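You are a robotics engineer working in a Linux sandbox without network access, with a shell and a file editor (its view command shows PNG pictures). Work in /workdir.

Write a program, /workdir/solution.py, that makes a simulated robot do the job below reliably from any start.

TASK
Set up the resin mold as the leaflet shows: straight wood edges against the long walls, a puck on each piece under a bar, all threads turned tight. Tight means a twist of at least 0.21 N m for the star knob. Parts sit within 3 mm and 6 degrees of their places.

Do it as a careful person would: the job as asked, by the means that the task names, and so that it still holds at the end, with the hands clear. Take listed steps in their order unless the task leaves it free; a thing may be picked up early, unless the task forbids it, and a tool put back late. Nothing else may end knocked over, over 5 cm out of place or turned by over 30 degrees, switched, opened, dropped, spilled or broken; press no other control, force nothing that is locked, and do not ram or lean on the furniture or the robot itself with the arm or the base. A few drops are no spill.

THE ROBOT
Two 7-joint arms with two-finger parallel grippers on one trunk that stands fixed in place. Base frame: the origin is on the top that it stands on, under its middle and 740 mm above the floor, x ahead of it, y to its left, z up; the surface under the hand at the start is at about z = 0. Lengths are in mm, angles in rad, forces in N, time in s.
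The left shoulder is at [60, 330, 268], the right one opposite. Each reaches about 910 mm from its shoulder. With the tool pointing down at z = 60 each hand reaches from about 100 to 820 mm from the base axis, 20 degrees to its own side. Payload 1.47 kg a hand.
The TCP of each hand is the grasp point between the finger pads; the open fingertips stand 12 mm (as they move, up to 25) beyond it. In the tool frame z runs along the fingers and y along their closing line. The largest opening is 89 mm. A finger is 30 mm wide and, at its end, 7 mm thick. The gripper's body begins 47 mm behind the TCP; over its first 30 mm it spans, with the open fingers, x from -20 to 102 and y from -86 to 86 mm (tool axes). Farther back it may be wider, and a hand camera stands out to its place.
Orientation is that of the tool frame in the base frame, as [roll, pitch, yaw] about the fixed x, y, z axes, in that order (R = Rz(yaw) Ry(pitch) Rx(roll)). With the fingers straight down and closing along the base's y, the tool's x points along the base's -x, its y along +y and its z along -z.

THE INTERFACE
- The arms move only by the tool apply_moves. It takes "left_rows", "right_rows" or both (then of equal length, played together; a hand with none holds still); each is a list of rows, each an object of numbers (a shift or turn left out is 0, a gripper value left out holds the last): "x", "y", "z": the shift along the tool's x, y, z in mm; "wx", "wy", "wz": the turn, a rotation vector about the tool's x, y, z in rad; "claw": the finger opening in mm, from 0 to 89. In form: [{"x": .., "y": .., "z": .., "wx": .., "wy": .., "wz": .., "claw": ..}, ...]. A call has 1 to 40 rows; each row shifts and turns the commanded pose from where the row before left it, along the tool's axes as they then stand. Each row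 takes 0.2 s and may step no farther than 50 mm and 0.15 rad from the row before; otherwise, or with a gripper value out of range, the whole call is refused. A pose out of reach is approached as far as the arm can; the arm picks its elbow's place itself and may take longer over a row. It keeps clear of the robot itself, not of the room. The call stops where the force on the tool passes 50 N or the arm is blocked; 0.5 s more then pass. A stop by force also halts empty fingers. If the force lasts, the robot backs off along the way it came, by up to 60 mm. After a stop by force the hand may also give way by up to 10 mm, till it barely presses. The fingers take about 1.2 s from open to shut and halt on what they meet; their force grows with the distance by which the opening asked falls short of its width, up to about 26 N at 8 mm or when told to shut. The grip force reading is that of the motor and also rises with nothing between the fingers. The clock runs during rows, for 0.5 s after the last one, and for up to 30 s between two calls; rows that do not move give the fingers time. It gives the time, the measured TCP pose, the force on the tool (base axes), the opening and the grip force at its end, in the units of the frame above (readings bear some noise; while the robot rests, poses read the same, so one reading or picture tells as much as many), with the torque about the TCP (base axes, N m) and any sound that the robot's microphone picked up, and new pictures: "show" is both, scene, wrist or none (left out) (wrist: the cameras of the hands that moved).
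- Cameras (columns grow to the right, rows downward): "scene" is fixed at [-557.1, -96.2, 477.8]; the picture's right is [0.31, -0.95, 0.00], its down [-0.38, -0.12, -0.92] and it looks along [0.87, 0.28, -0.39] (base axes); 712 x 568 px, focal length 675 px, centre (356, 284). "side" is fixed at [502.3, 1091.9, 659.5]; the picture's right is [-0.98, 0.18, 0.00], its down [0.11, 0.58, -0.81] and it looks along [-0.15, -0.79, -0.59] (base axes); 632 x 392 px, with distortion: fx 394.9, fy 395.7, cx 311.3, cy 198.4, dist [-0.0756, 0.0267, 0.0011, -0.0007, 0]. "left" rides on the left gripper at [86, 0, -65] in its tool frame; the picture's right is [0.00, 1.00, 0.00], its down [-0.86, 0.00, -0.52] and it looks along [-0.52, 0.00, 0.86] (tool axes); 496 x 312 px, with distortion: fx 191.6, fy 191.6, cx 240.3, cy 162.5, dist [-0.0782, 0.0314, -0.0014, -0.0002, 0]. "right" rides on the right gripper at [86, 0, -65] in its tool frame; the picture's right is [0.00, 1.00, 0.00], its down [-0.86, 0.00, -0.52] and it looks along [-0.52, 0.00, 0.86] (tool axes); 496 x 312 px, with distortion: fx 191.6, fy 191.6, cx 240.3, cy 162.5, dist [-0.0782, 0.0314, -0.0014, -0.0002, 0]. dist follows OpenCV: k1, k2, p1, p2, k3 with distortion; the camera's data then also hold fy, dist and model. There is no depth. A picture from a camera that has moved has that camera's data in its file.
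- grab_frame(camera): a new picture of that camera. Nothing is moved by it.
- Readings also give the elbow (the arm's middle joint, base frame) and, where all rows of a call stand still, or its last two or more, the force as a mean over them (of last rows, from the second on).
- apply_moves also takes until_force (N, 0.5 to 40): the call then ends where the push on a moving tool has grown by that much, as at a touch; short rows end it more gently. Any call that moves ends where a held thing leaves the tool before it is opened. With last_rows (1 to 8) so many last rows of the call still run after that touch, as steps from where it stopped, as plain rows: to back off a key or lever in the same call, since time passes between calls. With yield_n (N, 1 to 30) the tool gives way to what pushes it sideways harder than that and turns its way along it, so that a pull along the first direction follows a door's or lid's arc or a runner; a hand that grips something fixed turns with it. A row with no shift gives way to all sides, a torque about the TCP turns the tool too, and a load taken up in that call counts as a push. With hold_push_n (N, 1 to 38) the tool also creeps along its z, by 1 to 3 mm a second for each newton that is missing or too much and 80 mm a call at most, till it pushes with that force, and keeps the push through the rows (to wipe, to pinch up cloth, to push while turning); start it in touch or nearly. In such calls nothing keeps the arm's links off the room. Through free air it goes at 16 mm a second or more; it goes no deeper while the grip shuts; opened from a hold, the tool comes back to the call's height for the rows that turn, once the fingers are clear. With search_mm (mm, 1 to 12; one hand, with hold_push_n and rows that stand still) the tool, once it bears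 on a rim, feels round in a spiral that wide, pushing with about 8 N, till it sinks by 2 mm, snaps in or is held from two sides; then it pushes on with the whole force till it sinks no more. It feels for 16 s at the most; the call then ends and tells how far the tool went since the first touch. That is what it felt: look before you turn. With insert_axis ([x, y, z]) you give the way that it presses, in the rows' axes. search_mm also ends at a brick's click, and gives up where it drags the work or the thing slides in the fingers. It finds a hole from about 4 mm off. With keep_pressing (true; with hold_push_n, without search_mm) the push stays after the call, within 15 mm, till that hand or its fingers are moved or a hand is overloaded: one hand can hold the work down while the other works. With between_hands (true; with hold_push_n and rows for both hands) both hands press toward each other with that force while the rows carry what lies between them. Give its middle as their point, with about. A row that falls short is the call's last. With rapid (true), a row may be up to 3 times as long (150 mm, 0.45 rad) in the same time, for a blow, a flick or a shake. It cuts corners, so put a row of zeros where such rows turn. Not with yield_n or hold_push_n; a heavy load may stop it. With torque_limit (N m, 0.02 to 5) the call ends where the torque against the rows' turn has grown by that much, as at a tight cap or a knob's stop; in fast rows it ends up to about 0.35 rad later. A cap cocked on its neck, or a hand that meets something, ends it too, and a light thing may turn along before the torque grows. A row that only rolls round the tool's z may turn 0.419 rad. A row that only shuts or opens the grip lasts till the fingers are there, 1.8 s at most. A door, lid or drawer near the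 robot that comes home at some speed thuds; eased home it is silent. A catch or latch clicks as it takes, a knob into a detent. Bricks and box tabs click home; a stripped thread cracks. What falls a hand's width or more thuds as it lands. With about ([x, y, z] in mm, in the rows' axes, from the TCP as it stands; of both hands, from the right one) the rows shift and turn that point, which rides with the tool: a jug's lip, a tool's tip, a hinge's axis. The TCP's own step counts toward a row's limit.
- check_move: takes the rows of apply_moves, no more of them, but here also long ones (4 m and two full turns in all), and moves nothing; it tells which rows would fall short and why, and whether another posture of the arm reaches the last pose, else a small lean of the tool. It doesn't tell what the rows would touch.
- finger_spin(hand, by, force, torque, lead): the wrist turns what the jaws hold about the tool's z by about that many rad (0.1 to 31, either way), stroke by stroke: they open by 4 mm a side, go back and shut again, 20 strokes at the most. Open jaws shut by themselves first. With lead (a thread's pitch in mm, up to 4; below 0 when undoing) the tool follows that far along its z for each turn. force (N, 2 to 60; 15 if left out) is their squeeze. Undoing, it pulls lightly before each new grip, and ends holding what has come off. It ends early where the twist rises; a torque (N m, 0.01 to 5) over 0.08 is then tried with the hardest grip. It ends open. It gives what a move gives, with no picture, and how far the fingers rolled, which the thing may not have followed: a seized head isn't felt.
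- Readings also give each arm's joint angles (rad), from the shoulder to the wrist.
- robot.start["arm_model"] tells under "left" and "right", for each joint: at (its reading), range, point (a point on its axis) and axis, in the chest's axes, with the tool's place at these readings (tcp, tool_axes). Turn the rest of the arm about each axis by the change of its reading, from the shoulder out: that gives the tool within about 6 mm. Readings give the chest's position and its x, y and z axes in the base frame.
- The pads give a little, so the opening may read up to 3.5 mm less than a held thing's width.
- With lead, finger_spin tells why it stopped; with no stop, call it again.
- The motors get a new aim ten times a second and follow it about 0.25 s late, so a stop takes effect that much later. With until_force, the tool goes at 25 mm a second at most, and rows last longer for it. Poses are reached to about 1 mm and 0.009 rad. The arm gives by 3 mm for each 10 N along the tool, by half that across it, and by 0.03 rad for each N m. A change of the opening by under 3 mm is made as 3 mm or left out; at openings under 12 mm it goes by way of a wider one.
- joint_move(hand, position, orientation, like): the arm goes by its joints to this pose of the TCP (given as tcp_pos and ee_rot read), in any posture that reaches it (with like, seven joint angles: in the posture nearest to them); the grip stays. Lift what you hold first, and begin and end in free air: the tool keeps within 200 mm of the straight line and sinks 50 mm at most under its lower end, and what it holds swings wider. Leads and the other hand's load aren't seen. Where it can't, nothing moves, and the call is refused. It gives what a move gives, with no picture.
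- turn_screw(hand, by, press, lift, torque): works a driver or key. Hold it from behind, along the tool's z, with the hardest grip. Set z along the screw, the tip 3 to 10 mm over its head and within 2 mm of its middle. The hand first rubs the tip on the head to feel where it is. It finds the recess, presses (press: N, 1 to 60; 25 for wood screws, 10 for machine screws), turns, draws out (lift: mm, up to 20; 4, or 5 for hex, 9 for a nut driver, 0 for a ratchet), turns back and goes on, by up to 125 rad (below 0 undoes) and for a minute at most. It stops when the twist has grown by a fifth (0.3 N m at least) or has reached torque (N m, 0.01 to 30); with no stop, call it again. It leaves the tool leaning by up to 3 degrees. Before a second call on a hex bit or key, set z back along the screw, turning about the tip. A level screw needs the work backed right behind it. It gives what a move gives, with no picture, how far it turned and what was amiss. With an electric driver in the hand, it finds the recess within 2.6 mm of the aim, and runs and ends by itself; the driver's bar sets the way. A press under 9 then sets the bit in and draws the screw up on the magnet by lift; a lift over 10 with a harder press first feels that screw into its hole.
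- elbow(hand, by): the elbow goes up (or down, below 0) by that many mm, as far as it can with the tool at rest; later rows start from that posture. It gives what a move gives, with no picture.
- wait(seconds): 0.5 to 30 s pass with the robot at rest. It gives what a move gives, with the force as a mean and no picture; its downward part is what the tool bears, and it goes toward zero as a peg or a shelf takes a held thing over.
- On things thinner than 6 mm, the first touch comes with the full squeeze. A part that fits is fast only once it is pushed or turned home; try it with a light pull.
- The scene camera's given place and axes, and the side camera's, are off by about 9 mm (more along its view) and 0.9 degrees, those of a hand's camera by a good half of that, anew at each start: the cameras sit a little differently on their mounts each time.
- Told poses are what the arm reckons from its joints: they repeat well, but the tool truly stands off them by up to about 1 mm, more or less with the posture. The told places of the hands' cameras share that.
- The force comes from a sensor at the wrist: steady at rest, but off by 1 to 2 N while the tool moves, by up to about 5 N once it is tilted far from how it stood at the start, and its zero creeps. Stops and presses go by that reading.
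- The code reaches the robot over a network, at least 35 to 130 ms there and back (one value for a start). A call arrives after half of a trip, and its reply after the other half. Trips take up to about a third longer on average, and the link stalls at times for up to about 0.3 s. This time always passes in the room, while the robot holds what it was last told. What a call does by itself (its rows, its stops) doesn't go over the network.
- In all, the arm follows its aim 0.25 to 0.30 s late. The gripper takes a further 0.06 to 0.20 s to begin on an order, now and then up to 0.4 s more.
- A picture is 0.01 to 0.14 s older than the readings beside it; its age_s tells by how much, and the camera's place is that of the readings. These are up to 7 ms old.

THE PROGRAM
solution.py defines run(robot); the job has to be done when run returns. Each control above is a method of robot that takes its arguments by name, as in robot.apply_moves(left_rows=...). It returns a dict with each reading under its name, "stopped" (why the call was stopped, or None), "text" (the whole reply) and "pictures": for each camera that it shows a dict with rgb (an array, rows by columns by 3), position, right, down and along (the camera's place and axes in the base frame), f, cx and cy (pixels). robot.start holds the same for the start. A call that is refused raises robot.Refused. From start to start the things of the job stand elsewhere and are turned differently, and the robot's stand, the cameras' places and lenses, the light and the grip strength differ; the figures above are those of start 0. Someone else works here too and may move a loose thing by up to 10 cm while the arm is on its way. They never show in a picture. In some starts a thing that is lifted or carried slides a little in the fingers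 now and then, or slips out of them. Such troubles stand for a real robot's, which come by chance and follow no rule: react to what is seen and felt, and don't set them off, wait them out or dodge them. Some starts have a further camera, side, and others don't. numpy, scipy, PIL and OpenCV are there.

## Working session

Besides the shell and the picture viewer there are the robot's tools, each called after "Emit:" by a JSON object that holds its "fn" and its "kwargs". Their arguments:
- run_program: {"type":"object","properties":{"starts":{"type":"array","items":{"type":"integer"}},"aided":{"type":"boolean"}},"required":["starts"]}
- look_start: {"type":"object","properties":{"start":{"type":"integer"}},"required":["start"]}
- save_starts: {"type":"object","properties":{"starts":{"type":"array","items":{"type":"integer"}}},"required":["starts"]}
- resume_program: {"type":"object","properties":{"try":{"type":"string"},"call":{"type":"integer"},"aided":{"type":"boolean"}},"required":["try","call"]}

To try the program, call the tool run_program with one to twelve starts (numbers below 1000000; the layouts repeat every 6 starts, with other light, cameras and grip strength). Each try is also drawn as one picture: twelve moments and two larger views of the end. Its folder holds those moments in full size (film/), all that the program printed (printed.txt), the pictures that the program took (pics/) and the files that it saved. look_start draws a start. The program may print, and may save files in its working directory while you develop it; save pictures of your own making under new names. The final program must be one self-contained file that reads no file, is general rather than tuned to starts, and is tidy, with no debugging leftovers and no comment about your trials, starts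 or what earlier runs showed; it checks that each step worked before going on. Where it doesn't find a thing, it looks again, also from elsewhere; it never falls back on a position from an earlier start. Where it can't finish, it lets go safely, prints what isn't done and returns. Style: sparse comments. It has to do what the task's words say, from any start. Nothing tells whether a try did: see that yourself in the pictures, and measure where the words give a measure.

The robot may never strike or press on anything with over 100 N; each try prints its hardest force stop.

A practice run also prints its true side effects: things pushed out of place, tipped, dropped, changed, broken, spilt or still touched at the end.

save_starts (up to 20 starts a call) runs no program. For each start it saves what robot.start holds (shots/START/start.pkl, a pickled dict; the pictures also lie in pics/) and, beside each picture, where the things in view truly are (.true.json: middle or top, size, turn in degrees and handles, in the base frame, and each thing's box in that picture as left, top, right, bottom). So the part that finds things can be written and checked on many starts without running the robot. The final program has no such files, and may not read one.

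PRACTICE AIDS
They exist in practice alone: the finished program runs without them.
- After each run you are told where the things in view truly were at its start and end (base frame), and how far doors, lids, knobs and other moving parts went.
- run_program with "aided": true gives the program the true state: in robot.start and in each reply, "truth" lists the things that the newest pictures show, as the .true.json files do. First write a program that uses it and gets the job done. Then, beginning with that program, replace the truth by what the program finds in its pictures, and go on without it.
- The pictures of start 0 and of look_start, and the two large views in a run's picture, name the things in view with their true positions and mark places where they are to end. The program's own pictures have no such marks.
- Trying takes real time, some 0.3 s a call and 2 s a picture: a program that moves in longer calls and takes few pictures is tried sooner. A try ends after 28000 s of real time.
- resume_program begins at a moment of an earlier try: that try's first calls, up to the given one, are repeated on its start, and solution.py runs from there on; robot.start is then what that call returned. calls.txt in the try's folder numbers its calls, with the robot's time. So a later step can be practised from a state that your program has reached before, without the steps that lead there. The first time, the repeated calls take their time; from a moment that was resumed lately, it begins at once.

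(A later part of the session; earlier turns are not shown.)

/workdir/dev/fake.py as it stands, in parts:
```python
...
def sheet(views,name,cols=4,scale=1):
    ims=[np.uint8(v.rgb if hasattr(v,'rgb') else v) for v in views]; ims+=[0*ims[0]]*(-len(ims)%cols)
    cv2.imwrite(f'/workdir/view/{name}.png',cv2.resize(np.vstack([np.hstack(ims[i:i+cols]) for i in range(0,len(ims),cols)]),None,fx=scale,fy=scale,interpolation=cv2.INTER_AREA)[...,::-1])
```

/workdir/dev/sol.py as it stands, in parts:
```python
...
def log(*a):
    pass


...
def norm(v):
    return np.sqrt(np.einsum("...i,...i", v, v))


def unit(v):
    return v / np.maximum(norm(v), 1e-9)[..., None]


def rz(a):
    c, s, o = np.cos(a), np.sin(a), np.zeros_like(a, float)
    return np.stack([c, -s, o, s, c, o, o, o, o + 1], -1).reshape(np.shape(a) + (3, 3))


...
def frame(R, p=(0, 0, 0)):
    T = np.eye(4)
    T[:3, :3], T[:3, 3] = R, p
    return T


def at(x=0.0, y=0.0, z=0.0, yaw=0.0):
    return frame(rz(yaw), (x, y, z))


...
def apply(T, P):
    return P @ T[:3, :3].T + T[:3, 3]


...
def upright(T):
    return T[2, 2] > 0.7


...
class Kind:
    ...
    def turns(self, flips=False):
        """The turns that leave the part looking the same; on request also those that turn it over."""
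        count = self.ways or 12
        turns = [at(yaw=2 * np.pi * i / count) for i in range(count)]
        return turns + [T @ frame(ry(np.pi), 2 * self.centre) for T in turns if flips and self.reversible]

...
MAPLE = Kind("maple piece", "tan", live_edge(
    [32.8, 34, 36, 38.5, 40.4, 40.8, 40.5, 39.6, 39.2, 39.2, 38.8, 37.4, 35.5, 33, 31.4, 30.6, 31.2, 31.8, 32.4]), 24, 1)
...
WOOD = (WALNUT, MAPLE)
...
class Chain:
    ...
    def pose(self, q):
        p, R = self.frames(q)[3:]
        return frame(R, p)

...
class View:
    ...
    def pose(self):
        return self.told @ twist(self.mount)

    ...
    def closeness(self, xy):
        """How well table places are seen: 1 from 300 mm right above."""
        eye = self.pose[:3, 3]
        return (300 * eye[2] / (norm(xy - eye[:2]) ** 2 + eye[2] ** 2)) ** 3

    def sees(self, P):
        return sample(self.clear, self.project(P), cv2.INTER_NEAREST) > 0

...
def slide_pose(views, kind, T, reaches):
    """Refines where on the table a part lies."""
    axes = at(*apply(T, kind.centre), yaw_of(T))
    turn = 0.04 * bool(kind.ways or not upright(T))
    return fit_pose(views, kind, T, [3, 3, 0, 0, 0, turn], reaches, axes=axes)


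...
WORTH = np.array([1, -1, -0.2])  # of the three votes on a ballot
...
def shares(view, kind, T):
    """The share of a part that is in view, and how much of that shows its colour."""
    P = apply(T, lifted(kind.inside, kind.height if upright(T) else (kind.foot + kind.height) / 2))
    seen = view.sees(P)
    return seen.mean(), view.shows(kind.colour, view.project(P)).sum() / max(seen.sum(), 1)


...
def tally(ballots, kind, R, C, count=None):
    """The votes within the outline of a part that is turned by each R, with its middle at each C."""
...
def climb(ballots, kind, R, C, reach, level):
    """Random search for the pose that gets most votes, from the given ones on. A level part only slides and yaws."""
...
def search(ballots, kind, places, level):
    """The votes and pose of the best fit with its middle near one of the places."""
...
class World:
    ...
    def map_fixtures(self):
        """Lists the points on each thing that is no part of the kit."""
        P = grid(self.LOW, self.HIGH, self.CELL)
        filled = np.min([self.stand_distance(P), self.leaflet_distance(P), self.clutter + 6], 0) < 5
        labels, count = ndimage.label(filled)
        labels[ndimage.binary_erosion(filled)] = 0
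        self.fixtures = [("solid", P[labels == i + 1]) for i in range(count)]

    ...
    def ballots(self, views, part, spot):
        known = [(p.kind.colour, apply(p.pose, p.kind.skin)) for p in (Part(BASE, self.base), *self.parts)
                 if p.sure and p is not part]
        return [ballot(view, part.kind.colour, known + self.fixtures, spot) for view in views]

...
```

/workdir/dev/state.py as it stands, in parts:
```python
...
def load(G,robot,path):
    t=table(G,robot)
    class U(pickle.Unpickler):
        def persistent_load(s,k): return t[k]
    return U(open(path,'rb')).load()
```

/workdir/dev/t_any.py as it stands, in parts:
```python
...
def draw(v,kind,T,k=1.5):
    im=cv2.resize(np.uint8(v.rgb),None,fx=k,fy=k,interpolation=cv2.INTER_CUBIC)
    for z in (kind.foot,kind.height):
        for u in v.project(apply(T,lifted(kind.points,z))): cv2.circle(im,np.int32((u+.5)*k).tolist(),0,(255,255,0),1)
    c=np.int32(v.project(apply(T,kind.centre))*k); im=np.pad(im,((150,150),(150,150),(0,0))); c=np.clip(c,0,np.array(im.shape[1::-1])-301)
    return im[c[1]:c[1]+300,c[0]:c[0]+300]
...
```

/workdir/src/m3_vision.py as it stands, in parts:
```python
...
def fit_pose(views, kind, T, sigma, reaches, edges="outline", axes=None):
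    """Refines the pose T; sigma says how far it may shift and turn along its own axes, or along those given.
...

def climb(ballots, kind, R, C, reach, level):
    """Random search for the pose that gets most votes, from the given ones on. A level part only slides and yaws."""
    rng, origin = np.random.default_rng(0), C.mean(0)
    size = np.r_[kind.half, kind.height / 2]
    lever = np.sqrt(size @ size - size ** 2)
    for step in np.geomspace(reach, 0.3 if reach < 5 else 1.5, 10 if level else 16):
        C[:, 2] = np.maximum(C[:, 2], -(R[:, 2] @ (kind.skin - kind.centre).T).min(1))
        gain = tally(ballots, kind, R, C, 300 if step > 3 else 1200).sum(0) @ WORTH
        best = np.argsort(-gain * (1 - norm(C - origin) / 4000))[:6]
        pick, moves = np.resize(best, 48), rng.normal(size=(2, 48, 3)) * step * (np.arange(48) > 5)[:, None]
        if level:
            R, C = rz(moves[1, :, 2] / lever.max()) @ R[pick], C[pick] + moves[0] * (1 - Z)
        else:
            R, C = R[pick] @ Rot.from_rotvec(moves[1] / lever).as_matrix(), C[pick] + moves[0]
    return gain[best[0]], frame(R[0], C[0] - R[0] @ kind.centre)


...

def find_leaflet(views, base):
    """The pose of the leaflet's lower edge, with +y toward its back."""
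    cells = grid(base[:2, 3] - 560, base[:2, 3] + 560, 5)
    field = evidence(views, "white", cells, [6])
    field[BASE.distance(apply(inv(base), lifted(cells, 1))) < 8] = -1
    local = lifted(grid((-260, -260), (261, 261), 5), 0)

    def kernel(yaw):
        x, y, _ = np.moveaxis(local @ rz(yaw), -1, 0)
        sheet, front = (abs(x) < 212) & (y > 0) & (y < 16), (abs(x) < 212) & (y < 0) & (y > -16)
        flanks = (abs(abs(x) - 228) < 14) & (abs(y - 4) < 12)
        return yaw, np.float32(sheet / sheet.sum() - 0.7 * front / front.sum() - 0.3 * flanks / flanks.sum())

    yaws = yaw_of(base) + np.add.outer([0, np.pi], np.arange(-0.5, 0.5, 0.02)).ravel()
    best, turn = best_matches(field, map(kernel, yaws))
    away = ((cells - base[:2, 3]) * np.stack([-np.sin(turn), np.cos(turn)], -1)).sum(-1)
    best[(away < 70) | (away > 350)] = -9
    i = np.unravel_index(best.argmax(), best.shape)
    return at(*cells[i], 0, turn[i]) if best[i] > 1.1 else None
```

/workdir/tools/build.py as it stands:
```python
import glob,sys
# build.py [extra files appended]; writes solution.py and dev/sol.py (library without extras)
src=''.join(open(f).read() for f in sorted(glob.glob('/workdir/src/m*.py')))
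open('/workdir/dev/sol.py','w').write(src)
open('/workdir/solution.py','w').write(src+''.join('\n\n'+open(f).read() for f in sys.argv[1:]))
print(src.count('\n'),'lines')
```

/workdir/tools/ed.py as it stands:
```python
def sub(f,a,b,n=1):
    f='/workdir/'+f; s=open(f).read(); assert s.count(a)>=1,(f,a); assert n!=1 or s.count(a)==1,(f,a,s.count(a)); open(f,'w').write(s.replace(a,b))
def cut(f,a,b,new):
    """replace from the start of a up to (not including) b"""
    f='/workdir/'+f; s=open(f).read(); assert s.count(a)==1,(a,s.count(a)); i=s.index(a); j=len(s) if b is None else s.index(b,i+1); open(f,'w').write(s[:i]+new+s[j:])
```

```bash
cd /workdir && cat dev/p3.py; cat dev/t_plan.py; cat dev/data.py
```

```text
from data import *
import time,traceback,sol,state
def say(*a):
    if a[0]=='trouble' and '-1' in sys.argv: sheet(job.views[-6:],f'f{n}',3,.9); raise a[1]
    if a[0]=='trouble': a=a+(R.n,)
    if a[0] in ('trouble','misfit','push plan') or (VERB and a[0] not in('held','base','off','left','stroke','free z','left at','push','spin','long wall','cross wall','star knob','@','pinch')): print(" ",*[x.round(1).tolist() if isinstance(x,np.ndarray) else x for x in a])
VERB='-v' in sys.argv
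if '-vv' in sys.argv: say=lambda *a: print(' ',*[x.round(1).tolist() if isinstance(x,np.ndarray) else x for x in a])
sol.log=say; sol.print=lambda *a:None
orig=Arm.route
def route(self,goal):
    t=time.time(); out=orig(self,goal)
    if not out and not job.world.surveying:
        ends=np.array([self.q,goal])
        print('FAIL',self.name,self.q.round(2),goal.round(2),self.pose[:3,3].round(),self.chain.pose(goal)[:3,3].round(),'other',self.other.pose[:3,3].round(),self.gaps(ends,True,True).round().tolist(),self.held and self.held.kind.name,round(time.time()-t,1))
    return out
og=Job.go
def go(self,arm,goal,later=(),retreat=True):
    try: return og(self,arm,goal,later,retreat)
    except Trouble:
        if not job.world.surveying: job.goal=arm.name,goal,later; state.dump(job,vars(sol),f'fail{n}.pkl')
        raise
Job.go=go
oa=Job.advance
def adv(self,kind,slots):
    self.robot.proto=dict(self.robot.proto); L=self.robot; r,self.robot=self.robot,None
    for a in self.arms: a.robot=None
    import copy
    class Box: pass
    b=Box(); b.robot=None; b.views=[]; v,self.views=self.views,[]
    t=state.table(vars(sol),0); ids={id(x):k for k,x in t.items() if k!='robot'}
    class P(pickle.Pickler):
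        def persistent_id(s,o): return ids.get(id(o))
    with open(f'snap/{n}_{r.n}.pkl','wb') as f: P(f).dump((self,r))
    self.views=v; self.robot=r
    for a in self.arms: a.robot=r
    return oa(self,kind,slots)
Job.advance=adv
def begin(a):
    if '_' not in a:
        R=Fake(int(a)); job=Job(R); return R,job
    job,R=state.load(vars(sol),None,f'snap/{a}.pkl'); job.robot=R
    for x in job.arms: x.robot=R
    return R,job
for a in [a for a in sys.argv[1:] if a[0]!='-']:
    t=time.time(); n=int(a.split('_')[0]); R,job=begin(a); fails=0
    try:
        if job.world.base is None: job.survey()
        job.work()
    except Trouble as e: print('TROUBLE',e)
    except Exception: traceback.print_exc()
    print(n,'t',round(R.t),'calls',R.n,'pics',R.npic,'cpu',round(time.time()-t),'bad',len(R.score()),'hits',R.hits)
from data import *
import sol,state,time
job=state.load(vars(sol),None,'/workdir/runs/'+sys.argv[1]); job.grasps={k:grasps(k) for k in GRIPS}
for kind,slots in STEPS:
    slots=job.open_slots(slots)
    if slots: break
parts=[p for p in job.world.parts if p.kind is kind and not p.done]; job.ways_in={}
print(kind.name,[p.pose[:2,3] for p in parts],len(job.grasps[kind]))
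for f in (job.direct_plan,job.fetch_plan,job.push_plan):
    t=time.time(); p=f(kind,parts,slots); print(f.__name__,round(time.time()-t,1),p and (p[0],p[1].name,getattr(p[2],'pose',p[2])[:3],p[3].pose[:2,3],p[3].cost,p[4].pose[:2,3] if hasattr(p[4],"pose") else p[4]))
from fake import *
class A:
    def __init__(s,n): s.name=n; s.mount=np.zeros(6); s.green=np.array([115.,140,112]); s.opening=89
def load(run):
    arms={h:A(h) for h in ('left','right')}; V=[]
    for h,p,w,t,tr in pickle.load(open(f'/workdir/runs/{run}/pics.pkl','rb')):
        if isinstance(tr,dict): arms[h].mount=tr['mount'][h].copy(); arms[h].green=tr['green'][h]
        arms[h].opening=w; V.append(View(p,arms[h])); V[-1].ctx=tr; V[-1].t=t; V[-1].green=arms[h].green
    return V,list(arms.values())
RUNS=['010_start%d'%s for s in (12,33,9,10,32,49)]
def lay(run): return true_parts(truth(int(run.split('start')[1])%6))
np.set_printoptions(precision=3,suppress=True,linewidth=170)
def drawmap(W,V=None,extra=(),k=.5,lo=(-300,-800),hi=(1150,850)):
    c=grid(lo,hi,1/k); P=lifted(c,1.); im=np.zeros(c.shape[:2]+(3,),np.uint8)
    im[W.lookup(W.inset,P,-1)>0]=(60,60,60); im[W.lookup(np.float32(W.bare),P,0)>.5]=(90,150,90)
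    if W.clutter is not None:
        h=W.lookup(np.float32((W.clutter<0).sum(2)),P,0); m=h>.3; im[m]=np.c_[np.minimum(255,120+h[m]*8),h[m]*9,h[m]*0]
        im[abs(W.leaflet_distance(P))<2]=(255,255,255); im[abs(c@W.wall[:2]-W.wall[2])<2]=(255,0,255)
    im[abs(W.stand_distance(P))<2]=(200,200,255)
    im=np.ascontiguousarray(im)
    for parts,col in ((extra,(255,255,0)),(W.parts+[Part(BASE,W.base)],(0,255,255))):
        for p in parts: cv2.polylines(im,[np.int32((apply(p.pose,lifted(p.kind.outline,0))[:,:2]-lo)[:,::-1]*k)],True,col)
    return im.transpose(1,0,2)[::-1]
KINDS={k.name:k for k,_ in STEPS}
def overlay(v,items,reach=3,k=2.5,edges="outline"):
    im=cv2.resize(np.uint8(v.rgb*(0.6+0.4*v.clear[...,None])),None,fx=k,fy=k,interpolation=cv2.INTER_CUBIC)
    for kind,T in items:
        for z in (kind.foot,kind.height):
            for u in v.project(apply(T,lifted(kind.points,z))): cv2.circle(im,np.int32((u+.5)*k-.5+.5).tolist(),0,(255,255,0),1)
        P,u,n=edge_matches(v,kind,T,reach,edges)
        for x in u: cv2.circle(im,np.int32((x+.5)*k-.5+.5).tolist(),1,(255,0,0),-1)
    return im
```

```bash
cd /workdir && cat dev/t_any.py dev/state.py dev/rec.py; cat dev/fake.py
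```

```text
from data import *
import sol,state,time
def draw(v,kind,T,k=1.5):
    im=cv2.resize(np.uint8(v.rgb),None,fx=k,fy=k,interpolation=cv2.INTER_CUBIC)
    for z in (kind.foot,kind.height):
        for u in v.project(apply(T,lifted(kind.points,z))): cv2.circle(im,np.int32((u+.5)*k).tolist(),0,(255,255,0),1)
    c=np.int32(v.project(apply(T,kind.centre))*k); im=np.pad(im,((150,150),(150,150),(0,0))); c=np.clip(c,0,np.array(im.shape[1::-1])-301)
    return im[c[1]:c[1]+300,c[0]:c[0]+300]
if __name__=='__main__':
    sol.log=lambda *a: print('  ',*[x.round(2) if isinstance(x,np.ndarray) else round(x,4) if isinstance(x,float) else x for x in a])
    V,_=load('028_start65'); job=state.load(vars(sol),None,'/workdir/runs/028_start65/state127.pkl'); W=job.world
    part=min([p for p in W.parts if p.kind is CROSS],key=lambda p:norm(p.pose[:2,3]-(569,302))); part.sure=False
    views=V[42:45]; t=time.time(); B=W.ballots(views,part); P=W.traces(B,part.pose[:2,3]); print(len(P),P.mean(0),P.std(0),time.time()-t)
    T=any_pose(B,CROSS,P); print(T,time.time()-t); print(tally(B,CROSS,T[None,:3,:3],apply(T,CROSS.centre)[None])[:,0])
    sheet([draw(v,CROSS,T) for v in views],'a',3)
import pickle
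def table(G,robot):
    t={k:v for k,v in G.items() if (isinstance(v,type) and v.__module__==G['__name__'] and k[0]!='_') or type(v).__name__=='Kind'}
    t['robot']=robot
    for i,(k,slots) in enumerate(G['STEPS']):
        for j,s in enumerate(slots): t[f's{i}{j}']=s
    return t
def dump(job,G,path):
    ids={id(v):k for k,v in table(G,job.robot).items()}
    class P(pickle.Pickler):
        def persistent_id(s,o): return ids.get(id(o))
    views,job.views=job.views,[]
    with open(path,'wb') as f: P(f).dump(job)
    job.views=views
def load(G,robot,path):
    t=table(G,robot)
    class U(pickle.Unpickler):
        def persistent_load(s,k): return t[k]
    return U(open(path,'rb')).load()
import pickle, time, traceback
class Rec:
    """Dev wrapper: logs calls, keeps pictures."""
    def __init__(s, robot):
        s._r=robot; s.Refused=robot.Refused; s.start=dict(robot.start); s.log=[]; s.pics=[]; s.w={}; s.n=0
        if 'arm_model' not in s.start: s.start['arm_model']=pickle.load(open('/workdir/shots/0/start.pkl','rb'))['arm_model']
        s.t=s.start['time_s']; s.note(s.start); s.f=open('trace.txt','w')
    job=None; g=None
    def say(s,*a):
        import numpy as np
        def f(x):
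            if isinstance(x,np.ndarray):
                if x.shape==(6,): return '['+' '.join(f'{v:.1f}' for v in x[:3])+'|'+' '.join(f'{v*1e3:.0f}' for v in x[3:])+']'
                return '['+' '.join(f'{v:.4g}' for v in x.round(2).ravel())+']'
            return f'{x:.2f}' if isinstance(x,float) else str(x)
        s.g=s.g or open('log.txt','w')
        print(f'c{s.n} p{len(s.pics)-1}',*map(f,a),file=s.g,flush=True)
    def ctx(s):
        j=s.job
        if j is None: return None
        return dict(mount={a.name:a.mount.copy() for a in j.arms},green={a.name:a.green.copy() for a in j.arms},held={a.name:a.held and (a.held.kind.name,a.in_hand.copy()) for a in j.arms},
                    base=j.world.base,parts=[(p.kind.name,p.pose.copy(),p.slot) for p in j.world.parts],call=s.n+1,stack=[f.name for f in traceback.extract_stack()[-10:-4]])
    def note(s,r):
        s.t=r.get('time_s',s.t)
        for h in ('left','right'):
            if h+'_gripper_width' in r: s.w[h]=r[h+'_gripper_width']
            if h in (r.get('pictures') or {}): s.pics.append((h,r['pictures'][h],s.w.get(h,89),s.t,s.ctx()))
        if r.get('truth'): s.truth=r['truth']
    def __getattr__(s,name):
        def call(**k):
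            t=time.time()
            try: r=getattr(s._r,name)(**k)
            except s.Refused as e:
                s.n+=1; print(s.n,'REFUSED',name,{a:b for a,b in k.items() if 'rows' not in a},e,file=s.f,flush=True); raise
            s.note(r); s.n+=1; s.last=r
            h=k.get('hand') or k.get('camera') or ('left' if 'left_rows' in k else 'right' if 'right_rows' in k else '')
            opt={a:(len(b) if 'rows' in a and isinstance(b,list) else b) for a,b in k.items() if a not in('hand','position','orientation','like','camera')}
            line=f"{s.n} t={s.t:.1f} {name} {h} {opt} real={time.time()-t:.1f}"
            if h and h+'_tcp_pos' in r: line+=f" p={r[h+'_tcp_pos']} F={r[h+'_wrist_force']} T={r[h+'_torque']} w={r[h+'_gripper_width']} g={r[h+'_finger_force']} q={[round(v,2) for v in r[h+'_joint angles']]}"
            if 'like' in k: line+=f" like={[round(v,2) for v in k['like']]}"
            if r.get('stopped'): line+=f" STOP {r['stopped']}"
            if 'leant' in r.get('text','') or 'short' in r.get('text','') or name in('finger_spin',) or 'search_mm' in k or 'sound' in r.get('text','') or 'heard' in r.get('text',''): line+=' TEXT '+' | '.join(l for l in r['text'].splitlines() if not l.startswith(('left_','right_','chest','time_s')))
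            print(line,file=s.f,flush=True)
            return r
        return call
    def save(s): pickle.dump(s.pics,open('pics.pkl','wb'))
"""Offline stand-in robot: kinematics, crude contacts, flat rendering."""
import sys,pickle; sys.path.insert(0,'/workdir/tools'); sys.path.insert(0,'/workdir/dev')
from sol import *
from truth import truth
NAMES={'mold base':BASE,'long wall':LONG,'cross wall':CROSS,'walnut piece':WALNUT,'maple piece':MAPLE,'red puck':PUCK,'clamp bar':BAR}
COL={BASE:(205,200,188),LONG:(35,105,150),CROSS:(35,105,150),WALNUT:(92,58,36),MAPLE:(205,172,112),PUCK:(170,32,26),BAR:(185,182,175),KNOB:(42,40,40)}
def true_parts(T):
    out=[]
    for t in T:
        k=NAMES.get(t['name'])
        if k: out.append(Part(k,at(*t['centre'][:2],t['centre'][2]-t['size'][2]/2,np.radians(t['yaw']+(90 if k in(CROSS,BAR) else 0)))))
    return out
def overlap(a,b,gap):
    return min(b.kind.distance(apply(inv(b.pose)@a.pose,lifted(a.kind.points,3))).min(),a.kind.distance(apply(inv(a.pose)@b.pose,lifted(b.kind.points,3))).min())<gap
class Layout: pass
def layout(n):
    """n<6: the practice layouts; else random ones of the same family."""
    rng=np.random.default_rng(n); L=Layout(); src=n%6
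    P=true_parts(truth(src)); base=[p for p in P if p.kind is BASE][0]; P=[p for p in P if p is not base]
    th=np.radians(45 if src==3 else -45)   # direction of the room wall
    T0=at(*base.pose[:2,3],0,th-np.pi/2)
    if (base.pose[:2,1]@[np.cos(th),np.sin(th)])<0: base.pose=base.pose@at(yaw=np.pi)
    T=T0
    if n>=6:
        for _ in range(2000):
            th=np.radians(rng.choice([-45,45,-45,45,-30,30,0,-60,60])+rng.normal()*3); r=rng.uniform(380,520); a=rng.normal(-th*.5,.15)
            T=at(r*np.cos(a),r*np.sin(a),0,th-np.pi/2); S=apply(inv(T),np.array([[60,330,0],[60,-330,0],[0,0,0.]]))
            if S[:,1].max()<190 and S[:,1].min()>-470 and abs(S[:,0]).max()<720: break
        base.pose=T@at(yaw=rng.uniform(-.12,.12))
    L.table=T; L.base=base; S=apply(inv(T),np.array([[60,330,0],[60,-330,0],[0,0,0.]])); L.front=min(-380,S[:,1].min()-90); L.back=370
    L.leaflet=T@at(rng.uniform(-30,30),rng.uniform(160,185),0,rng.uniform(-.15,.15))
    L.junk=[(apply(T,np.array([x,y,0.])),r,h,c) for x,y,r,h,c in [(-690,300,42,225,(215,205,190)),(-590,305,42,215,(215,150,70)),(-420,320,24,45,(50,45,45)),(330,320,14,75,(190,175,60)),(390,320,20,70,(150,140,30)),(460,325,24,45,(45,40,55))]]
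    if src==3 and n<6: L.junk=[(p+(T[:3,0]*230 if i<2 else 0),r,h,c) for i,(p,r,h,c) in enumerate(L.junk)]
    L.junk=[j for j in L.junk if min(norm(j[0][:2]-s) for s in ([60,330],[60,-330]))>130]
    W=World([np.array([60,330,268.]),np.array([60,-330,268.])]); W.leaflet=L.leaflet
    def fits(p,others,gap=7):
        X=apply(p.pose,lifted(p.kind.points,5)); Y=apply(inv(T),X)
        return (W.stand_distance(X).min()>2 and W.leaflet_distance(X).min()>12 and not any(overlap(p,o,gap) for o in others+[base]) and min(norm(p.pose[:2,3]-s) for s in ([60,330],[60,-330]))<815
          and Y[:,1].min()>L.front+20 and all(norm(X[:,:2]-j[0][:2]).min()>j[1]+40 for j in L.junk) and BASE.distance(apply(inv(base.pose),X)).min()>15)
    def scatter(p,M,spread,turn):
        for i in range(3000):
            p.pose=at(*(rng.normal(size=2)*spread*(1+i/100)))@M@at(yaw=rng.normal()*turn)
            if fits(p,done): break
        done.append(p)
    done=[]
    if n>=6:
        for p in P: scatter(p,T@inv(T0)@p.pose@at(yaw=np.pi*(rng.random()<.2)),22,.15)
    else: done=P
    for x in (-110,-40,30,100): scatter(Part(KNOB,None),T@at(x,-155),15,1)
    L.parts=done; return L
class Fake:
    class Refused(Exception): pass
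    def __init__(s,n,trouble=0):
        s.rng=np.random.default_rng(n+999); s.L=layout(n); d=pickle.load(open(f'/workdir/shots/{n%52 if n<6 else 1+n%2}/start.pkl','rb')); s.t=0; s.n=0; s.hits={}; s.trouble=trouble
        s.C={h:Chain(d,h) for h in ('left','right')}; s.q={h:np.array(d[h+'_joint angles']) for h in s.C}; s.w={h:89. for h in s.C}; s.held={h:None for h in s.C}
        s.mount={h:s.rng.normal(size=6)*[3,3,6,.006,.006,.006] for h in s.C}; s.proto=d['pictures']['left']; s.npic=0
        if n>=6:
            for h,sg in (('left',1),('right',-1)):
                for _ in range(200):
                    p=s.L.table[:3,3]+[s.rng.normal()*50,sg*210+s.rng.normal()*50,s.rng.uniform(290,360)]; Q=s.C[h].postures(tool_pose(p,np.pi))
                    if len(Q) and apply(inv(s.L.table),p)[1]<220 and norm(p[:2]-s.C[h].shoulder[:2])>300: s.q[h]=Q[(abs(Q[:,2])+abs(Q[:,4])).argmin()]; break
        s.W=World([c.shoulder for c in s.C.values()]); s.W.leaflet=s.L.leaflet; s.W.base=s.L.base.pose; s.W.parts=s.L.parts; pass
        nrm=s.L.table[:2,1]; s.W.wall=np.r_[nrm,nrm@s.L.table[:2,3]+s.L.back+15]; s.W.clutter=np.full((2,2,2),999.)
        s.start=s.reply(); s.start.update(arm_model=d['arm_model'],pictures={h:s.render(h) for h in s.C}); s.start['chest position']=d['chest position']
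    def T(s,h): return s.C[h].pose(s.q[h])
    def reply(s,stopped=None,text=''):
        s.n+=1; r={'stopped':stopped,'text':text,'time_s':s.t,'pictures':{}}
        for h in s.C:
            T=s.T(h); r.update({h+'_tcp_pos':list(T[:3,3]+s.rng.normal(size=3)*.2),h+'_ee_rot':list(Rot.from_matrix(T[:3,:3]).as_euler('xyz')),h+'_wrist_force':[0,0,0],h+'_torque':[0,0,0],h+'_gripper_width':s.w[h],h+'_finger_force':26 if s.held[h] else 0,h+'_joint angles':list(s.q[h])})
        return r
    def carry(s,h):
        if s.held[h]: s.held[h][0].pose=s.T(h)@s.held[h][1]
    def check(s,h,why):
        c=s.C[h]; B=hand_balls(s.w[h]); C,r=c.balls(s.q[h][None],B); k=np.r_[c.link,np.full(len(B),6)]>0; C,r=C[0,k],r[k]
        skip=[s.held[h][0]] if s.held[h] else []; skip+=[p for p in s.L.parts if getattr(p,"placed",False) and p.kind in(WALNUT,MAPLE,KNOB)]
        o='left' if h=='right' else 'right'; D,q=s.C[o].balls(s.q[o][None],hand_balls(s.w[o]))
        for name,g in (('body',s.W.body_distance(apply(s.T(h),B[:,:3]))-B[:,3]+2),('world',s.W.distance(C,skip)-r),('table',C[:,2]-r),('arm',(norm(C[:,None]-D[0])-q).min(1)-r),('junk',np.min([post_distance(C,*j[0][:2],j[1],j[2]) for j in s.L.junk],0)-r)):
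            if g.min()<-.7: s.hits.setdefault((name,why,h),(s.n,round(g.min(),1),C[g.argmin()-len(g)].round().tolist(),r[g.argmin()-len(g)]))
    def support(s,p):
        X=inv(s.L.base.pose)@p.pose
        if BASE.distance(X[:3,3]*[1,1,0])>0: return 0
        for k,slots in STEPS:
            if k is p.kind:
                for S in slots:
                    d=inv(S)@X
                    if norm(d[:2,3])<(25 if k in(WALNUT,MAPLE) else 4 if k is PUCK else 1.2): return getattr(p,"thread",71.5) if k is KNOB else S[2,3]
        return 55 if p.kind in(CROSS,WALNUT,MAPLE,PUCK) else 79
    def set_claw(s,h,w):
        T=s.T(h)
        if s.held[h] and w>s.w[h]+1:
            p=s.held[h][0]; s.held[h]=None; z=s.support(p)
            if p.pose[2,3]-z>3: s.hits[('drop',p.kind.name,h)]=(s.n,p.pose[2,3]-z)
            p.pose=at(*p.pose[:2,3],z,yaw_of(p.pose)); p.placed=z>0
        elif s.held[h]: return
        elif w<s.w[h]:
            for p in s.L.parts:
                X=inv(p.pose)@T
                if p.kind in WOOD and getattr(p,'placed',False) and s.w[h]>80 and abs(X[0,3])<30 and -45<X[1,3]<0 and X[2,3]<35:
                    S=min((s.L.base.pose@S for k,sl in STEPS if k is p.kind for S in sl),key=lambda S:norm(between(S,p.pose)[:3])); p.pose=S; s.w[h]=60; return
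            for p in s.L.parts:
                X=np.concatenate([apply(inv(T)@p.pose,lifted(p.kind.points,z)) for z in (p.kind.height,p.kind.height-4)]); X=X[(abs(X[:,0])<15)&(abs(X[:,1])<s.w[h]/2+1)&(X[:,2]<reach_of_tips(s.w[h])+2)]
                if len(X)>2 and np.ptp(X[:,1])>w:
                    G=inv(T)@p.pose; a=(yaw_of(G)+np.pi/2)%np.pi-np.pi/2 if p.kind.ways else 0
                    s.held[h]=p,at(y=-(X[:,1].max()+X[:,1].min())/2)@at(yaw=-a)@G; s.w[h]=np.ptp(X[:,1])+(1.5 if p.kind is KNOB else -.5); s.carry(h); return
        s.w[h]=w
    def shove(s,h):
        if s.held[h]: return
        B=hand_balls(s.w[h]); X=apply(s.T(h),B[:,:3])
        for p in s.L.parts:
            if getattr(p,"placed",False) and p.kind in(WALNUT,MAPLE):
                Y=apply(inv(p.pose),X); k=(abs(Y[:,0])<49)&(Y[:,2]<24)&(Y[:,1]>0)
                if k.any():
                    d=(Y[k,1]-B[k,3]-np.interp(Y[k,0],p.kind.outline[:1:-1,0],p.kind.outline[:1:-1,1])).min()
                    if d<0: p.pose=p.pose@at(y=d)
    def apply_moves(s,left_rows=None,right_rows=None,until_force=None,hold_push_n=None,show=None,**k):
        h='left' if left_rows else 'right'; rows=left_rows or right_rows; T=s.T(h); s.t+=.7
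        if len(rows)>40: raise s.Refused('too many rows')
        if hold_push_n: rows=rows+[{'z':1}]*30
        for r in rows:
            v=np.array([r.get(a,0) for a in ('x','y','z','wx','wy','wz')],float); s.t+=.2
            if norm(v[:3])>50 or norm(v[3:])>(.15 if norm(v[:5]) else .419): raise s.Refused('row too long')
            T=T@twist(v); q0=s.q[h]; s.q[h]=s.C[h].follow(s.q[h],T); s.carry(h)
            if s.held[h] and s.held[h][0].kind is KNOB and v[5]>.2 and s.support(s.held[h][0])>60:
                p=s.held[h][0]; p.thread=s.support(p)-v[5]/6.283; p.pose[2,3]=p.thread; s.held[h]=p,inv(s.T(h))@p.pose
                if p.thread<65: return s.reply('torque')
            if 'claw' in r: s.set_claw(h,r['claw']); s.t+=.8
            s.shove(h)
            if s.w[h]<3 and not s.held[h]:
                tip=min((apply(T,np.array([x,0,reach_of_tips(0)])) for x in (0,-15,15)),key=lambda p:round(p[2],1))
                for p in s.L.parts:
                    if p.kind.distance(apply(inv(p.pose),tip))<0:
                        d=T[:3,:3]@v[:3]; p.pose=at(*d[:2])@p.pose
                        if until_force and d[2]<-.5: return s.reply('force')
                        break
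                else: s.check(h,'rows')
            else: s.check(h,'rows')
            if s.C[h].slack(s.q[h])<0: s.hits[('limit',h)]=s.n
            if s.held[h]:
                p=s.held[h][0]; d=s.support(p)-p.pose[2,3]
                if d>1.5 and (T[:3,:3]@v[:3])[2]<-.05:
                    s.q[h]=s.C[h].follow(s.q[h],at(z=d-.5)@T); s.carry(h)
                    if not(until_force or hold_push_n): s.hits[('ram',p.kind.name)]=s.n
                    return s.reply(None if hold_push_n else 'force')
        r=s.reply()
        if show: r['pictures']=s.grab_frame(h)['pictures']
        return r
    def check_move(s,left_rows=None,right_rows=None):
        if len(left_rows or right_rows)>40: raise s.Refused('too many rows')
        return {'text':'ok'}
    def joint_move(s,hand,position,orientation,like):
        q0=s.q[hand]; s.t+=1+abs(np.subtract(like,q0)).max()*1.3
        for q in np.linspace(q0,like,20): s.q[hand]=q; s.check(hand,'joint')
        s.carry(hand); return s.reply()
    def wait(s,seconds): s.t+=seconds; return s.reply()
    def finger_spin(s,hand,by,force=15,torque=None,lead=0):
        s.t+=abs(by); T=s.T(hand); K=[p for p in s.L.parts if p.kind is KNOB and norm(p.pose[:2,3]-T[:2,3])<4]; s.held[hand]=None; s.w[hand]=38.
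        if not K or by<0: return s.reply(None,'no stop')
        d=min(by/6.283*lead,K[0].pose[2,3]-65); K[0].placed=True; K[0].pose=at(z=-d)@K[0].pose; s.q[hand]=s.C[hand].follow(s.q[hand],at(z=-d)@T)
        return s.reply('the twist at the wrist rose to the torque asked' if K[0].pose[2,3]<65.01 else None,'')
    def grab_frame(s,camera): s.npic+=1; return {'pictures':{camera:s.render(camera)},'stopped':None}
    def render(s,h):
        told=s.T(h)@CAMERA; cam=told@twist(s.mount[h]); eye=cam[:3,3]; p=s.proto; v=View.__new__(View); v.lens=[p['f'],p['cx'],p['cy']]+list(p['dist'][:4]); im=np.zeros((624,992,3),np.uint8); im[:]=(105,62,40); Ci=inv(cam)
        def poly(P,col):
            if not (apply(Ci,P)[:,2]>5).any(): return
            X=apply(Ci,P)
            for n in ((1,0,1.7),(-1,0,1.7),(0,1,1.1),(0,-1,1.1)):
                d=X@n
                if (d>=0).all(): continue
                if (d<=0).all(): return
                Y=[]
                for i in range(len(X)):
                    j=(i+1)%len(X)
                    if d[i]>=0: Y.append(X[i])
                    if (d[i]>=0)!=(d[j]>=0): Y.append(X[i]+(X[j]-X[i])*d[i]/(d[i]-d[j]))
                X=np.array(Y)
            x=X/np.maximum(X[:,2:],1e-6); y=np.roll(x,-1,0); m=1+int(norm(x-y).max()*12); x=(x[:,None]+(y-x)[:,None]*(np.arange(m)/m)[:,None]).reshape(-1,3)
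            cv2.fillPoly(im,[np.int32((v.project(x,np.eye(4))*2+.5)*16)],[float(c) for c in col],cv2.LINE_8,4)
        def prism(T,O,z0,z1,col,bores=None):
            e=apply(inv(T),eye); A,B=O,np.roll(O,-1,0); N=unit(B-A)[:,::-1]*[1,-1]
            for i in sorted(np.nonzero(((e[:2]-A)*N).sum(1)>0)[0],key=lambda i:-norm(e[:2]-(A[i]+B[i])/2)):
                poly(apply(T,np.array([[*A[i],z0],[*B[i],z0],[*B[i],z1],[*A[i],z1]])),np.array(col)*(.7+.1*N[i,0]))
            poly(apply(T,lifted(O,z1 if e[2]>z1 else z0)),col)
            if bores is not None:
                for b in bores.reshape(-1,16,2): poly(apply(T,lifted(b,z1)),np.array(col)*.35)
        L=s.L; poly(apply(L.table,np.array([[-2000,L.back+15,-740],[2000,L.back+15,-740],[2000,L.back+15,1500],[-2000,L.back+15,1500.]])),(190,185,170))
        poly(apply(L.table,np.array([[-820,L.front,0],[820,L.front,0],[820,L.back,0],[-820,L.back,0.]])),(112,140,108))
        poly(apply(L.leaflet,np.array([[-180,0,1],[180,0,1],[180,210,1],[-180,210,1.]])),(170,165,150)); prism(L.base.pose,BASE.outline,0,15,COL[BASE])
        jobs=[]
        def add(c,f,*a,layer=0): jobs.append((-layer,norm(c[:2]-eye[:2]),len(jobs),f,a))
        held=[x[0] for x in s.held.values() if x]
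        for q in L.parts:
            c=apply(q.pose,np.clip(apply(inv(q.pose),eye)*[1,1,0],[*-q.kind.half,0],[*q.kind.half,0]))
            add(c,prism,q.pose,q.kind.outline,q.kind.foot,q.kind.height,COL[q.kind],q.kind.bores,layer=6 if q in held else {BAR:2,KNOB:4}.get(q.kind,0)*getattr(q,"placed",False))
        walls=[q for q in L.parts if getattr(q,"placed",False) and q.kind is LONG]
        for x,y in STUDS: add(apply(L.base.pose,np.array([x,y,0.])),prism,L.base.pose@at(x,y),circle(3,10),65 if any(getattr(q,"placed",False) and q.kind is BAR and (inv(L.base.pose)@q.pose)[0,3]*x>0 for q in L.parts) else 55 if any((inv(L.base.pose)@q.pose)[1,3]*y>0 for q in walls) else 15,79,(150,148,142),layer=3)
        for c,r,hh,col in L.junk+[(np.array([60,330,0.]),63,10,(220,218,210)),(np.array([60,-330,0.]),63,10,(220,218,210)),(np.zeros(3),45,85,(110,108,104))]: add(c,prism,at(*c),circle(r,14),0,hh,col,layer=hh>100)
        for c,r,z0,z1,col in [((60,330),46,10,330,(220,218,210)),((60,-330),46,10,330,(220,218,210)),((-5,0),15,105,900,(50,52,62))]: add(np.array(c),prism,at(*c),circle(r,14),z0,z1,col,layer=5)
        add(np.zeros(2),prism,at(-20),rectangle(180,54),85,105,(35,35,42),layer=4.5)
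        add(L.leaflet[:3,3],poly,apply(L.leaflet,np.array([[-212,0,0],[212,0,0],[212,140,262],[-212,140,262.]])),(200,192,175),layer=.5)
        for j in sorted(jobs,key=lambda j:j[:3],reverse=True): j[3](*j[4])
        for sg in (1,-1): prism(s.T(h)@frame(DOWN,(0,sg*(s.w[h]/2+4),reach_of_tips(s.w[h]))),rectangle(30,7),0,60,(22,22,20))
        im=cv2.GaussianBlur(cv2.resize(im,(496,312),interpolation=cv2.INTER_AREA),(0,0),.6)+s.rng.normal(size=(312,496,3))*1.5
        return dict(p,rgb=np.uint8(im.clip(0,255)),position=told[:3,3],right=told[:3,0],down=told[:3,1],along=told[:3,2])
    def score(s):
        bad=[]
        for k,slots in STEPS:
            for S in slots:
                e=min(norm((inv(s.L.base.pose@S)@p.pose)[:3,3]) for p in s.L.parts if p.kind is k)
                if e>2.8: bad.append((k.name,round(e,1)))
        return bad
def sheet(views,name,cols=4,scale=1):
    ims=[np.uint8(v.rgb if hasattr(v,'rgb') else v) for v in views]; ims+=[0*ims[0]]*(-len(ims)%cols)
    cv2.imwrite(f'/workdir/view/{name}.png',cv2.resize(np.vstack([np.hstack(ims[i:i+cols]) for i in range(0,len(ims),cols)]),None,fx=scale,fy=scale,interpolation=cv2.INTER_AREA)[...,::-1])
```

```bash
cd /workdir && python tools/build.py && cat > dev/t_mir.py <<'EOF'
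from t_any import *
import glob,re,collections
out=collections.defaultdict(list); ims=[]
for run in sys.argv[1:]:
    n=min(int(re.search(r'state(\d+)',f)[1]) for f in glob.glob(f'/workdir/runs/{run}/state*.pkl'))
    job=state.load(vars(sol),None,f'/workdir/runs/{run}/state{n}.pkl'); W=job.world; W.map_fixtures()
    V,_=load(run); V=[v for v in V if not v.ctx or v.ctx['call']<=n]
    for v in V: v.mount=job.arms[v.hand=='right'].mount
    for part in W.parts:
        k=part.kind; c=apply(part.pose,k.centre)
        if k not in WOOD: continue
        good=[v for v in V if v.sees(apply(part.pose,k.skin[:50])).mean()>.9 and v.closeness(c[:2])>.08 and shares(v,k,part.pose)[1]>.6]; views=[]
        for v in sorted(good,key=lambda v:-v.closeness(c[:2])):
            if all(unit(v.pose[:3,3]-c)@unit(w.pose[:3,3]-c)<np.cos(.45) for w in views): views.append(v)
        if len(views)<3: continue
        views=views[:3]; B=W.ballots(views,part,c[:2]); cnt=[];vot=[]
        for signs in [(1,1,1),(1,-1,-1),(-1,-1,1),(-1,1,-1)]:
            R=part.pose[:3,:3]*signs; T=frame(R,c-R@k.centre)
            g,T2=climb(B,k,R[None],c[None].copy(),3,True)
            T3,m=slide_pose(views,k,T2,(3,2,2)); cnt.append(m); vot.append(tally(B,k,T3[None,:3,:3],apply(T3,k.centre)[None]).sum(0)[0]@WORTH)
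            if k is MAPLE and signs[0]*signs[1]<0 and signs[1]>0 or signs==(1,1,1) and k is MAPLE: ims+=[draw(v,k,T3,3) for v in views]
        print(run,k.name,[round(v.closeness(c[:2]),2) for v in views],np.array(cnt),np.round(np.array(vot)/vot[0],2))
sheet(ims[:12],'a',6,.9)
EOF
cd dev; OMP_NUM_THREADS=1 python t_mir.py 028_start62 028_start63 028_start64 028_start66 028_start67 028_start68
```

```text
1905 lines
028_start62 walnut piece [np.float64(0.92), np.float64(0.5), np.float64(0.29)] [255 228 127 219] [1.   0.97 0.91 0.91]
028_start62 maple piece [np.float64(1.11), np.float64(0.26), np.float64(0.11)] [310 205 158 318] [1.   0.93 0.9  0.95]
028_start63 walnut piece [np.float64(0.44), np.float64(0.29), np.float64(0.11)] [338 283 171 308] [1.   0.97 0.92 0.91]
028_start63 walnut piece [np.float64(1.05), np.float64(0.19), np.float64(0.14)] [343 274 199 291] [1.   0.97 0.89 0.9 ]
028_start63 maple piece [np.float64(0.46), np.float64(0.22), np.float64(0.19)] [335 252 148 337] [1.   0.94 0.93 0.96]
028_start64 walnut piece [np.float64(1.09), np.float64(0.3), np.float64(0.27)] [323 214 157 287] [1.   0.97 0.89 0.9 ]
028_start64 maple piece [np.float64(1.08), np.float64(0.34), np.float64(0.11)] [317 197 169 311] [1.   0.93 0.9  0.95]
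028_start64 maple piece [np.float64(0.72), np.float64(0.7), np.float64(0.4)] [260 167 147 277] [1.   0.94 0.92 0.95]
028_start66 walnut piece [np.float64(1.19), np.float64(0.31), np.float64(0.18)] [306 219 133 260] [1.   0.94 0.93 0.91]
028_start66 maple piece [np.float64(0.68), np.float64(0.59), np.float64(0.25)] [301 140 139 303] [1.   0.95 0.91 0.95]
028_start67 walnut piece [np.float64(1.12), np.float64(0.36), np.float64(0.22)] [321 245 165 282] [1.   0.96 0.9  0.9 ]
028_start67 walnut piece [np.float64(0.76), np.float64(0.69), np.float64(0.14)] [335 268 198 281] [1.   0.98 0.93 0.91]
028_start67 maple piece [np.float64(0.81), np.float64(0.43), np.float64(0.08)] [270 187 172 281] [1.   0.95 0.93 0.94]
028_start67 maple piece [np.float64(0.84), np.float64(0.38), np.float64(0.27)] [304 193 146 291] [1.   0.94 0.89 0.94]
028_start68 maple piece [np.float64(0.57), np.float64(0.46), np.float64(0.27)] [332 205 158 329] [1.   0.95 0.91 0.95]
028_start68 maple piece [np.float64(1.05), np.float64(0.16), np.float64(0.1)] [312 173 162 310] [1.   0.95 0.91 0.95]
```

```bash
cd /workdir && cat > /tmp/e1.py <<'EOF'
import sys; sys.path.insert(0,'/workdir/tools')
from ed import *
f='src/m3_vision.py'
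cut(f,'def climb(','def find_leaflet','''def votes_for(ballots, kind, T):
    return tally(ballots, kind, T[None, :3, :3], apply(T, kind.centre)[None])[:, 0]


def climb(ballots, kind, R, C, reach, level):
    """Random search for the pose that gets most votes, from the given ones on. A level part only slides and yaws."""
    rng, origin = np.random.default_rng(0), C.mean(0)
    size = np.r_[kind.half, kind.height / 2]
    lever = np.sqrt(size @ size - size ** 2)
    for step in np.geomspace(reach, 0.6 if reach < 5 else 1.5, 10 if level else 16):
        C[:, 2] = np.maximum(C[:, 2], -(R[:, 2] @ (kind.skin - kind.centre).T).min(1))
        gain = tally(ballots, kind, R, C, 300 if step > 3 else 1200).sum(0) @ WORTH
        best = np.argsort(-gain * (1 - norm(C - origin) / 4000))[:6]
        pick, moves = np.resize(best, 48), rng.normal(size=(2, 48, 3)) * step * (np.arange(48) > 5)[:, None]
        if level:
            R, C = rz(moves[1, :, 2] / lever.max()) @ R[pick], C[pick] + moves[0] * (1 - Z)
        else:
            R, C = R[pick] @ Rot.from_rotvec(moves[1] / lever).as_matrix(), C[pick] + moves[0]
    return frame(R[0], C[0] - R[0] @ kind.centre)


def search(ballots, kind, places, level):
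    """The votes and pose of the best fit with its middle near one of the places."""
    rng, views, fits = np.random.default_rng(0), [b[0] for b in ballots], []
    for up in (Z, X, Y) if kind.ways else (Z, X):
        rest = kind.rest(up)
        R, C = rz(rng.uniform(0, 2 * np.pi, 400)) @ rest[:3, :3], rng.choice(places, 400)
        if level:
            C[:, 2] = apply(rest, kind.centre)[2]
        rough = climb(ballots, kind, R, C, 12, level)
        for signs in [(1, 1, 1), (1, -1, -1), (-1, -1, 1), (-1, 1, -1)][:1 if kind.reversible else 4]:
            T = climb(ballots, kind, rough[None, :3, :3] * signs, apply(rough, kind.centre)[None], 3, level)
            if level:
                T = slide_pose(views, kind, T, (3, 2, 2))[0]
            else:
                T = fit_pose(views, kind, T, [3, 3, 3, 0.1, 0.05, 0.05], (3, 2, 2), axes=T @ at(*kind.centre))[0]
            fits.append((votes_for(ballots, kind, T).sum(0) @ WORTH, T))
    log("rests", level, np.array([f[0] for f in fits]).round(), np.array([f[1][2, 2] for f in fits]))
    return max(fits, key=lambda f: f[0] * (1 + upright(f[1]) * (0.003 if kind.ways else 0.03)))


def any_pose(ballots, kind, places):
    """The likeliest pose of a part that may lie on any side, or lean on something."""
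    (flat_votes, flat), (votes, T) = (search(ballots, kind, places, level) for level in (True, False))
    ends = np.array([-X, X]) * kind.half[0] + kind.centre
    differs = kind.ways and abs(np.sort(apply(T, ends)[:, 2]) - np.sort(apply(flat, ends)[:, 2])).max() > 7
    log("free", votes / flat_votes, abs(np.sort(apply(T, ends)[:, 2]) - np.sort(apply(flat, ends)[:, 2])).max())
    T = T if votes > flat_votes * (1.02 if differs else 1.12) else flat
    return max((T @ turn for turn in kind.turns(True)), key=lambda S: round(S[2, 2], 3) + 1e-4 * S[2, 0])


''')
EOF
python /tmp/e1.py && python tools/build.py && cd dev && (OMP_NUM_THREADS=1 timeout 560 python t_any2.py 028_start62 028_start63 028_start64 > a.log & OMP_NUM_THREADS=1 timeout 560 python t_any2.py 028_start66 028_start67 028_start68 > b.log; wait; cat a.log b.log)
```

```text
1912 lines
puck 5 ok 5.0
   med [0.235 0.927 1.014 2.425 0.813 0.03  0.162 0.896] 
   max [1.001 0.945 1.036 4.825 0.837 0.036 0.19  1.065] 
   min [0.144 0.912 1.001 0.234 0.78  0.025 0.127 0.883]
star knob 8 ok 8.0
   med [0.42  0.97  1.01  1.565 0.861 0.091 0.045 2.819] 
   max [ 0.68   1.009  1.018 10.955  0.896  0.105  0.058  3.079] 
   min [0.227 0.938 1.002 0.237 0.846 0.067 0.03  2.705]
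cross wall 4 ok 4.0
   med [0.325 0.62  1.002 0.735 0.93  0.017 0.054 1.519] 
   max [0.477 0.769 1.013 1.347 0.931 0.02  0.056 1.599] 
   min [0.232 0.548 0.999 0.058 0.926 0.014 0.052 1.501]
walnut piece 4 ok 4.0
   med [0.235 0.969 1.002 1.165 0.944 0.018 0.036 4.332] 
   max [0.296 0.973 1.007 2.067 0.959 0.03  0.049 4.449] 
   min [0.065 0.966 0.995 0.326 0.926 0.014 0.025 4.218]
maple piece 4 ok 4.0
   med [0.554 0.954 1.005 1.482 0.962 0.012 0.026 4.258] 
   max [1.503 0.955 1.01  4.913 0.968 0.012 0.029 4.27 ] 
   min [0.32  0.949 0.998 0.71  0.96  0.011 0.02  4.183]
clamp bar 5 ok 5.0
   med [1.217 0.753 1.03  3.19  0.908 0.076 0.021 1.323] 
   max [1.812 0.823 1.063 5.057 0.933 0.099 0.131 1.463] 
   min [0.684 0.604 1.002 0.705 0.788 0.055 0.012 1.297]
star knob 10 ok 10.0
   med [0.571 0.966 1.006 2.587 0.868 0.086 0.048 2.835] 
   max [ 1.919  1.02   1.035 12.627  0.893  0.136  0.067  2.959] 
   min [0.13  0.91  1.001 0.468 0.799 0.064 0.042 2.684]
cross wall 2 ok 2.0
   med [1.659 0.605 1.006 1.407 0.941 0.012 0.047 1.517] 
   max [1.872 0.692 1.011 1.69  0.945 0.013 0.05  1.553] 
   min [1.445 0.517 1.002 1.125 0.937 0.012 0.044 1.482]
walnut piece 3 ok 3.0
   med [0.207 0.959 1.006 1.478 0.935 0.017 0.043 4.304] 
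   max [0.512 0.981 1.007 1.85  0.951 0.022 0.049 4.703] 
   min [0.028 0.946 1.004 1.108 0.935 0.016 0.032 4.247]
maple piece 5 ok 5.0
   med [0.385 0.951 1.006 1.461 0.968 0.011 0.021 4.213] 
   max [0.631 0.955 1.017 4.056 0.969 0.016 0.028 4.359] 
   min [0.064 0.944 0.999 0.536 0.955 0.01  0.02  3.871]
puck 7 ok 7.0
   med [0.49  0.919 1.002 1.432 0.816 0.021 0.154 0.967] 
   max [1.754 0.946 1.016 3.37  0.847 0.036 0.193 1.028] 
   min [0.055 0.87  0.999 0.547 0.785 0.017 0.137 0.941]
long wall 3 ok 3.0
   med [0.471 0.78  0.987 1.192 0.955 0.007 0.038 1.579] 
   max [1.481 0.86  0.992 1.328 0.971 0.011 0.039 1.894] 
   min [0.076 0.705 0.986 0.221 0.951 0.005 0.024 1.562]
clamp bar 4 ok 4.0
   med [1.011 0.636 1.02  3.767 0.903 0.075 0.021 1.291] 
   max [1.53  0.721 1.029 5.096 0.916 0.097 0.023 1.296] 
   min [0.117 0.61  1.    0.142 0.882 0.066 0.018 1.277]
```

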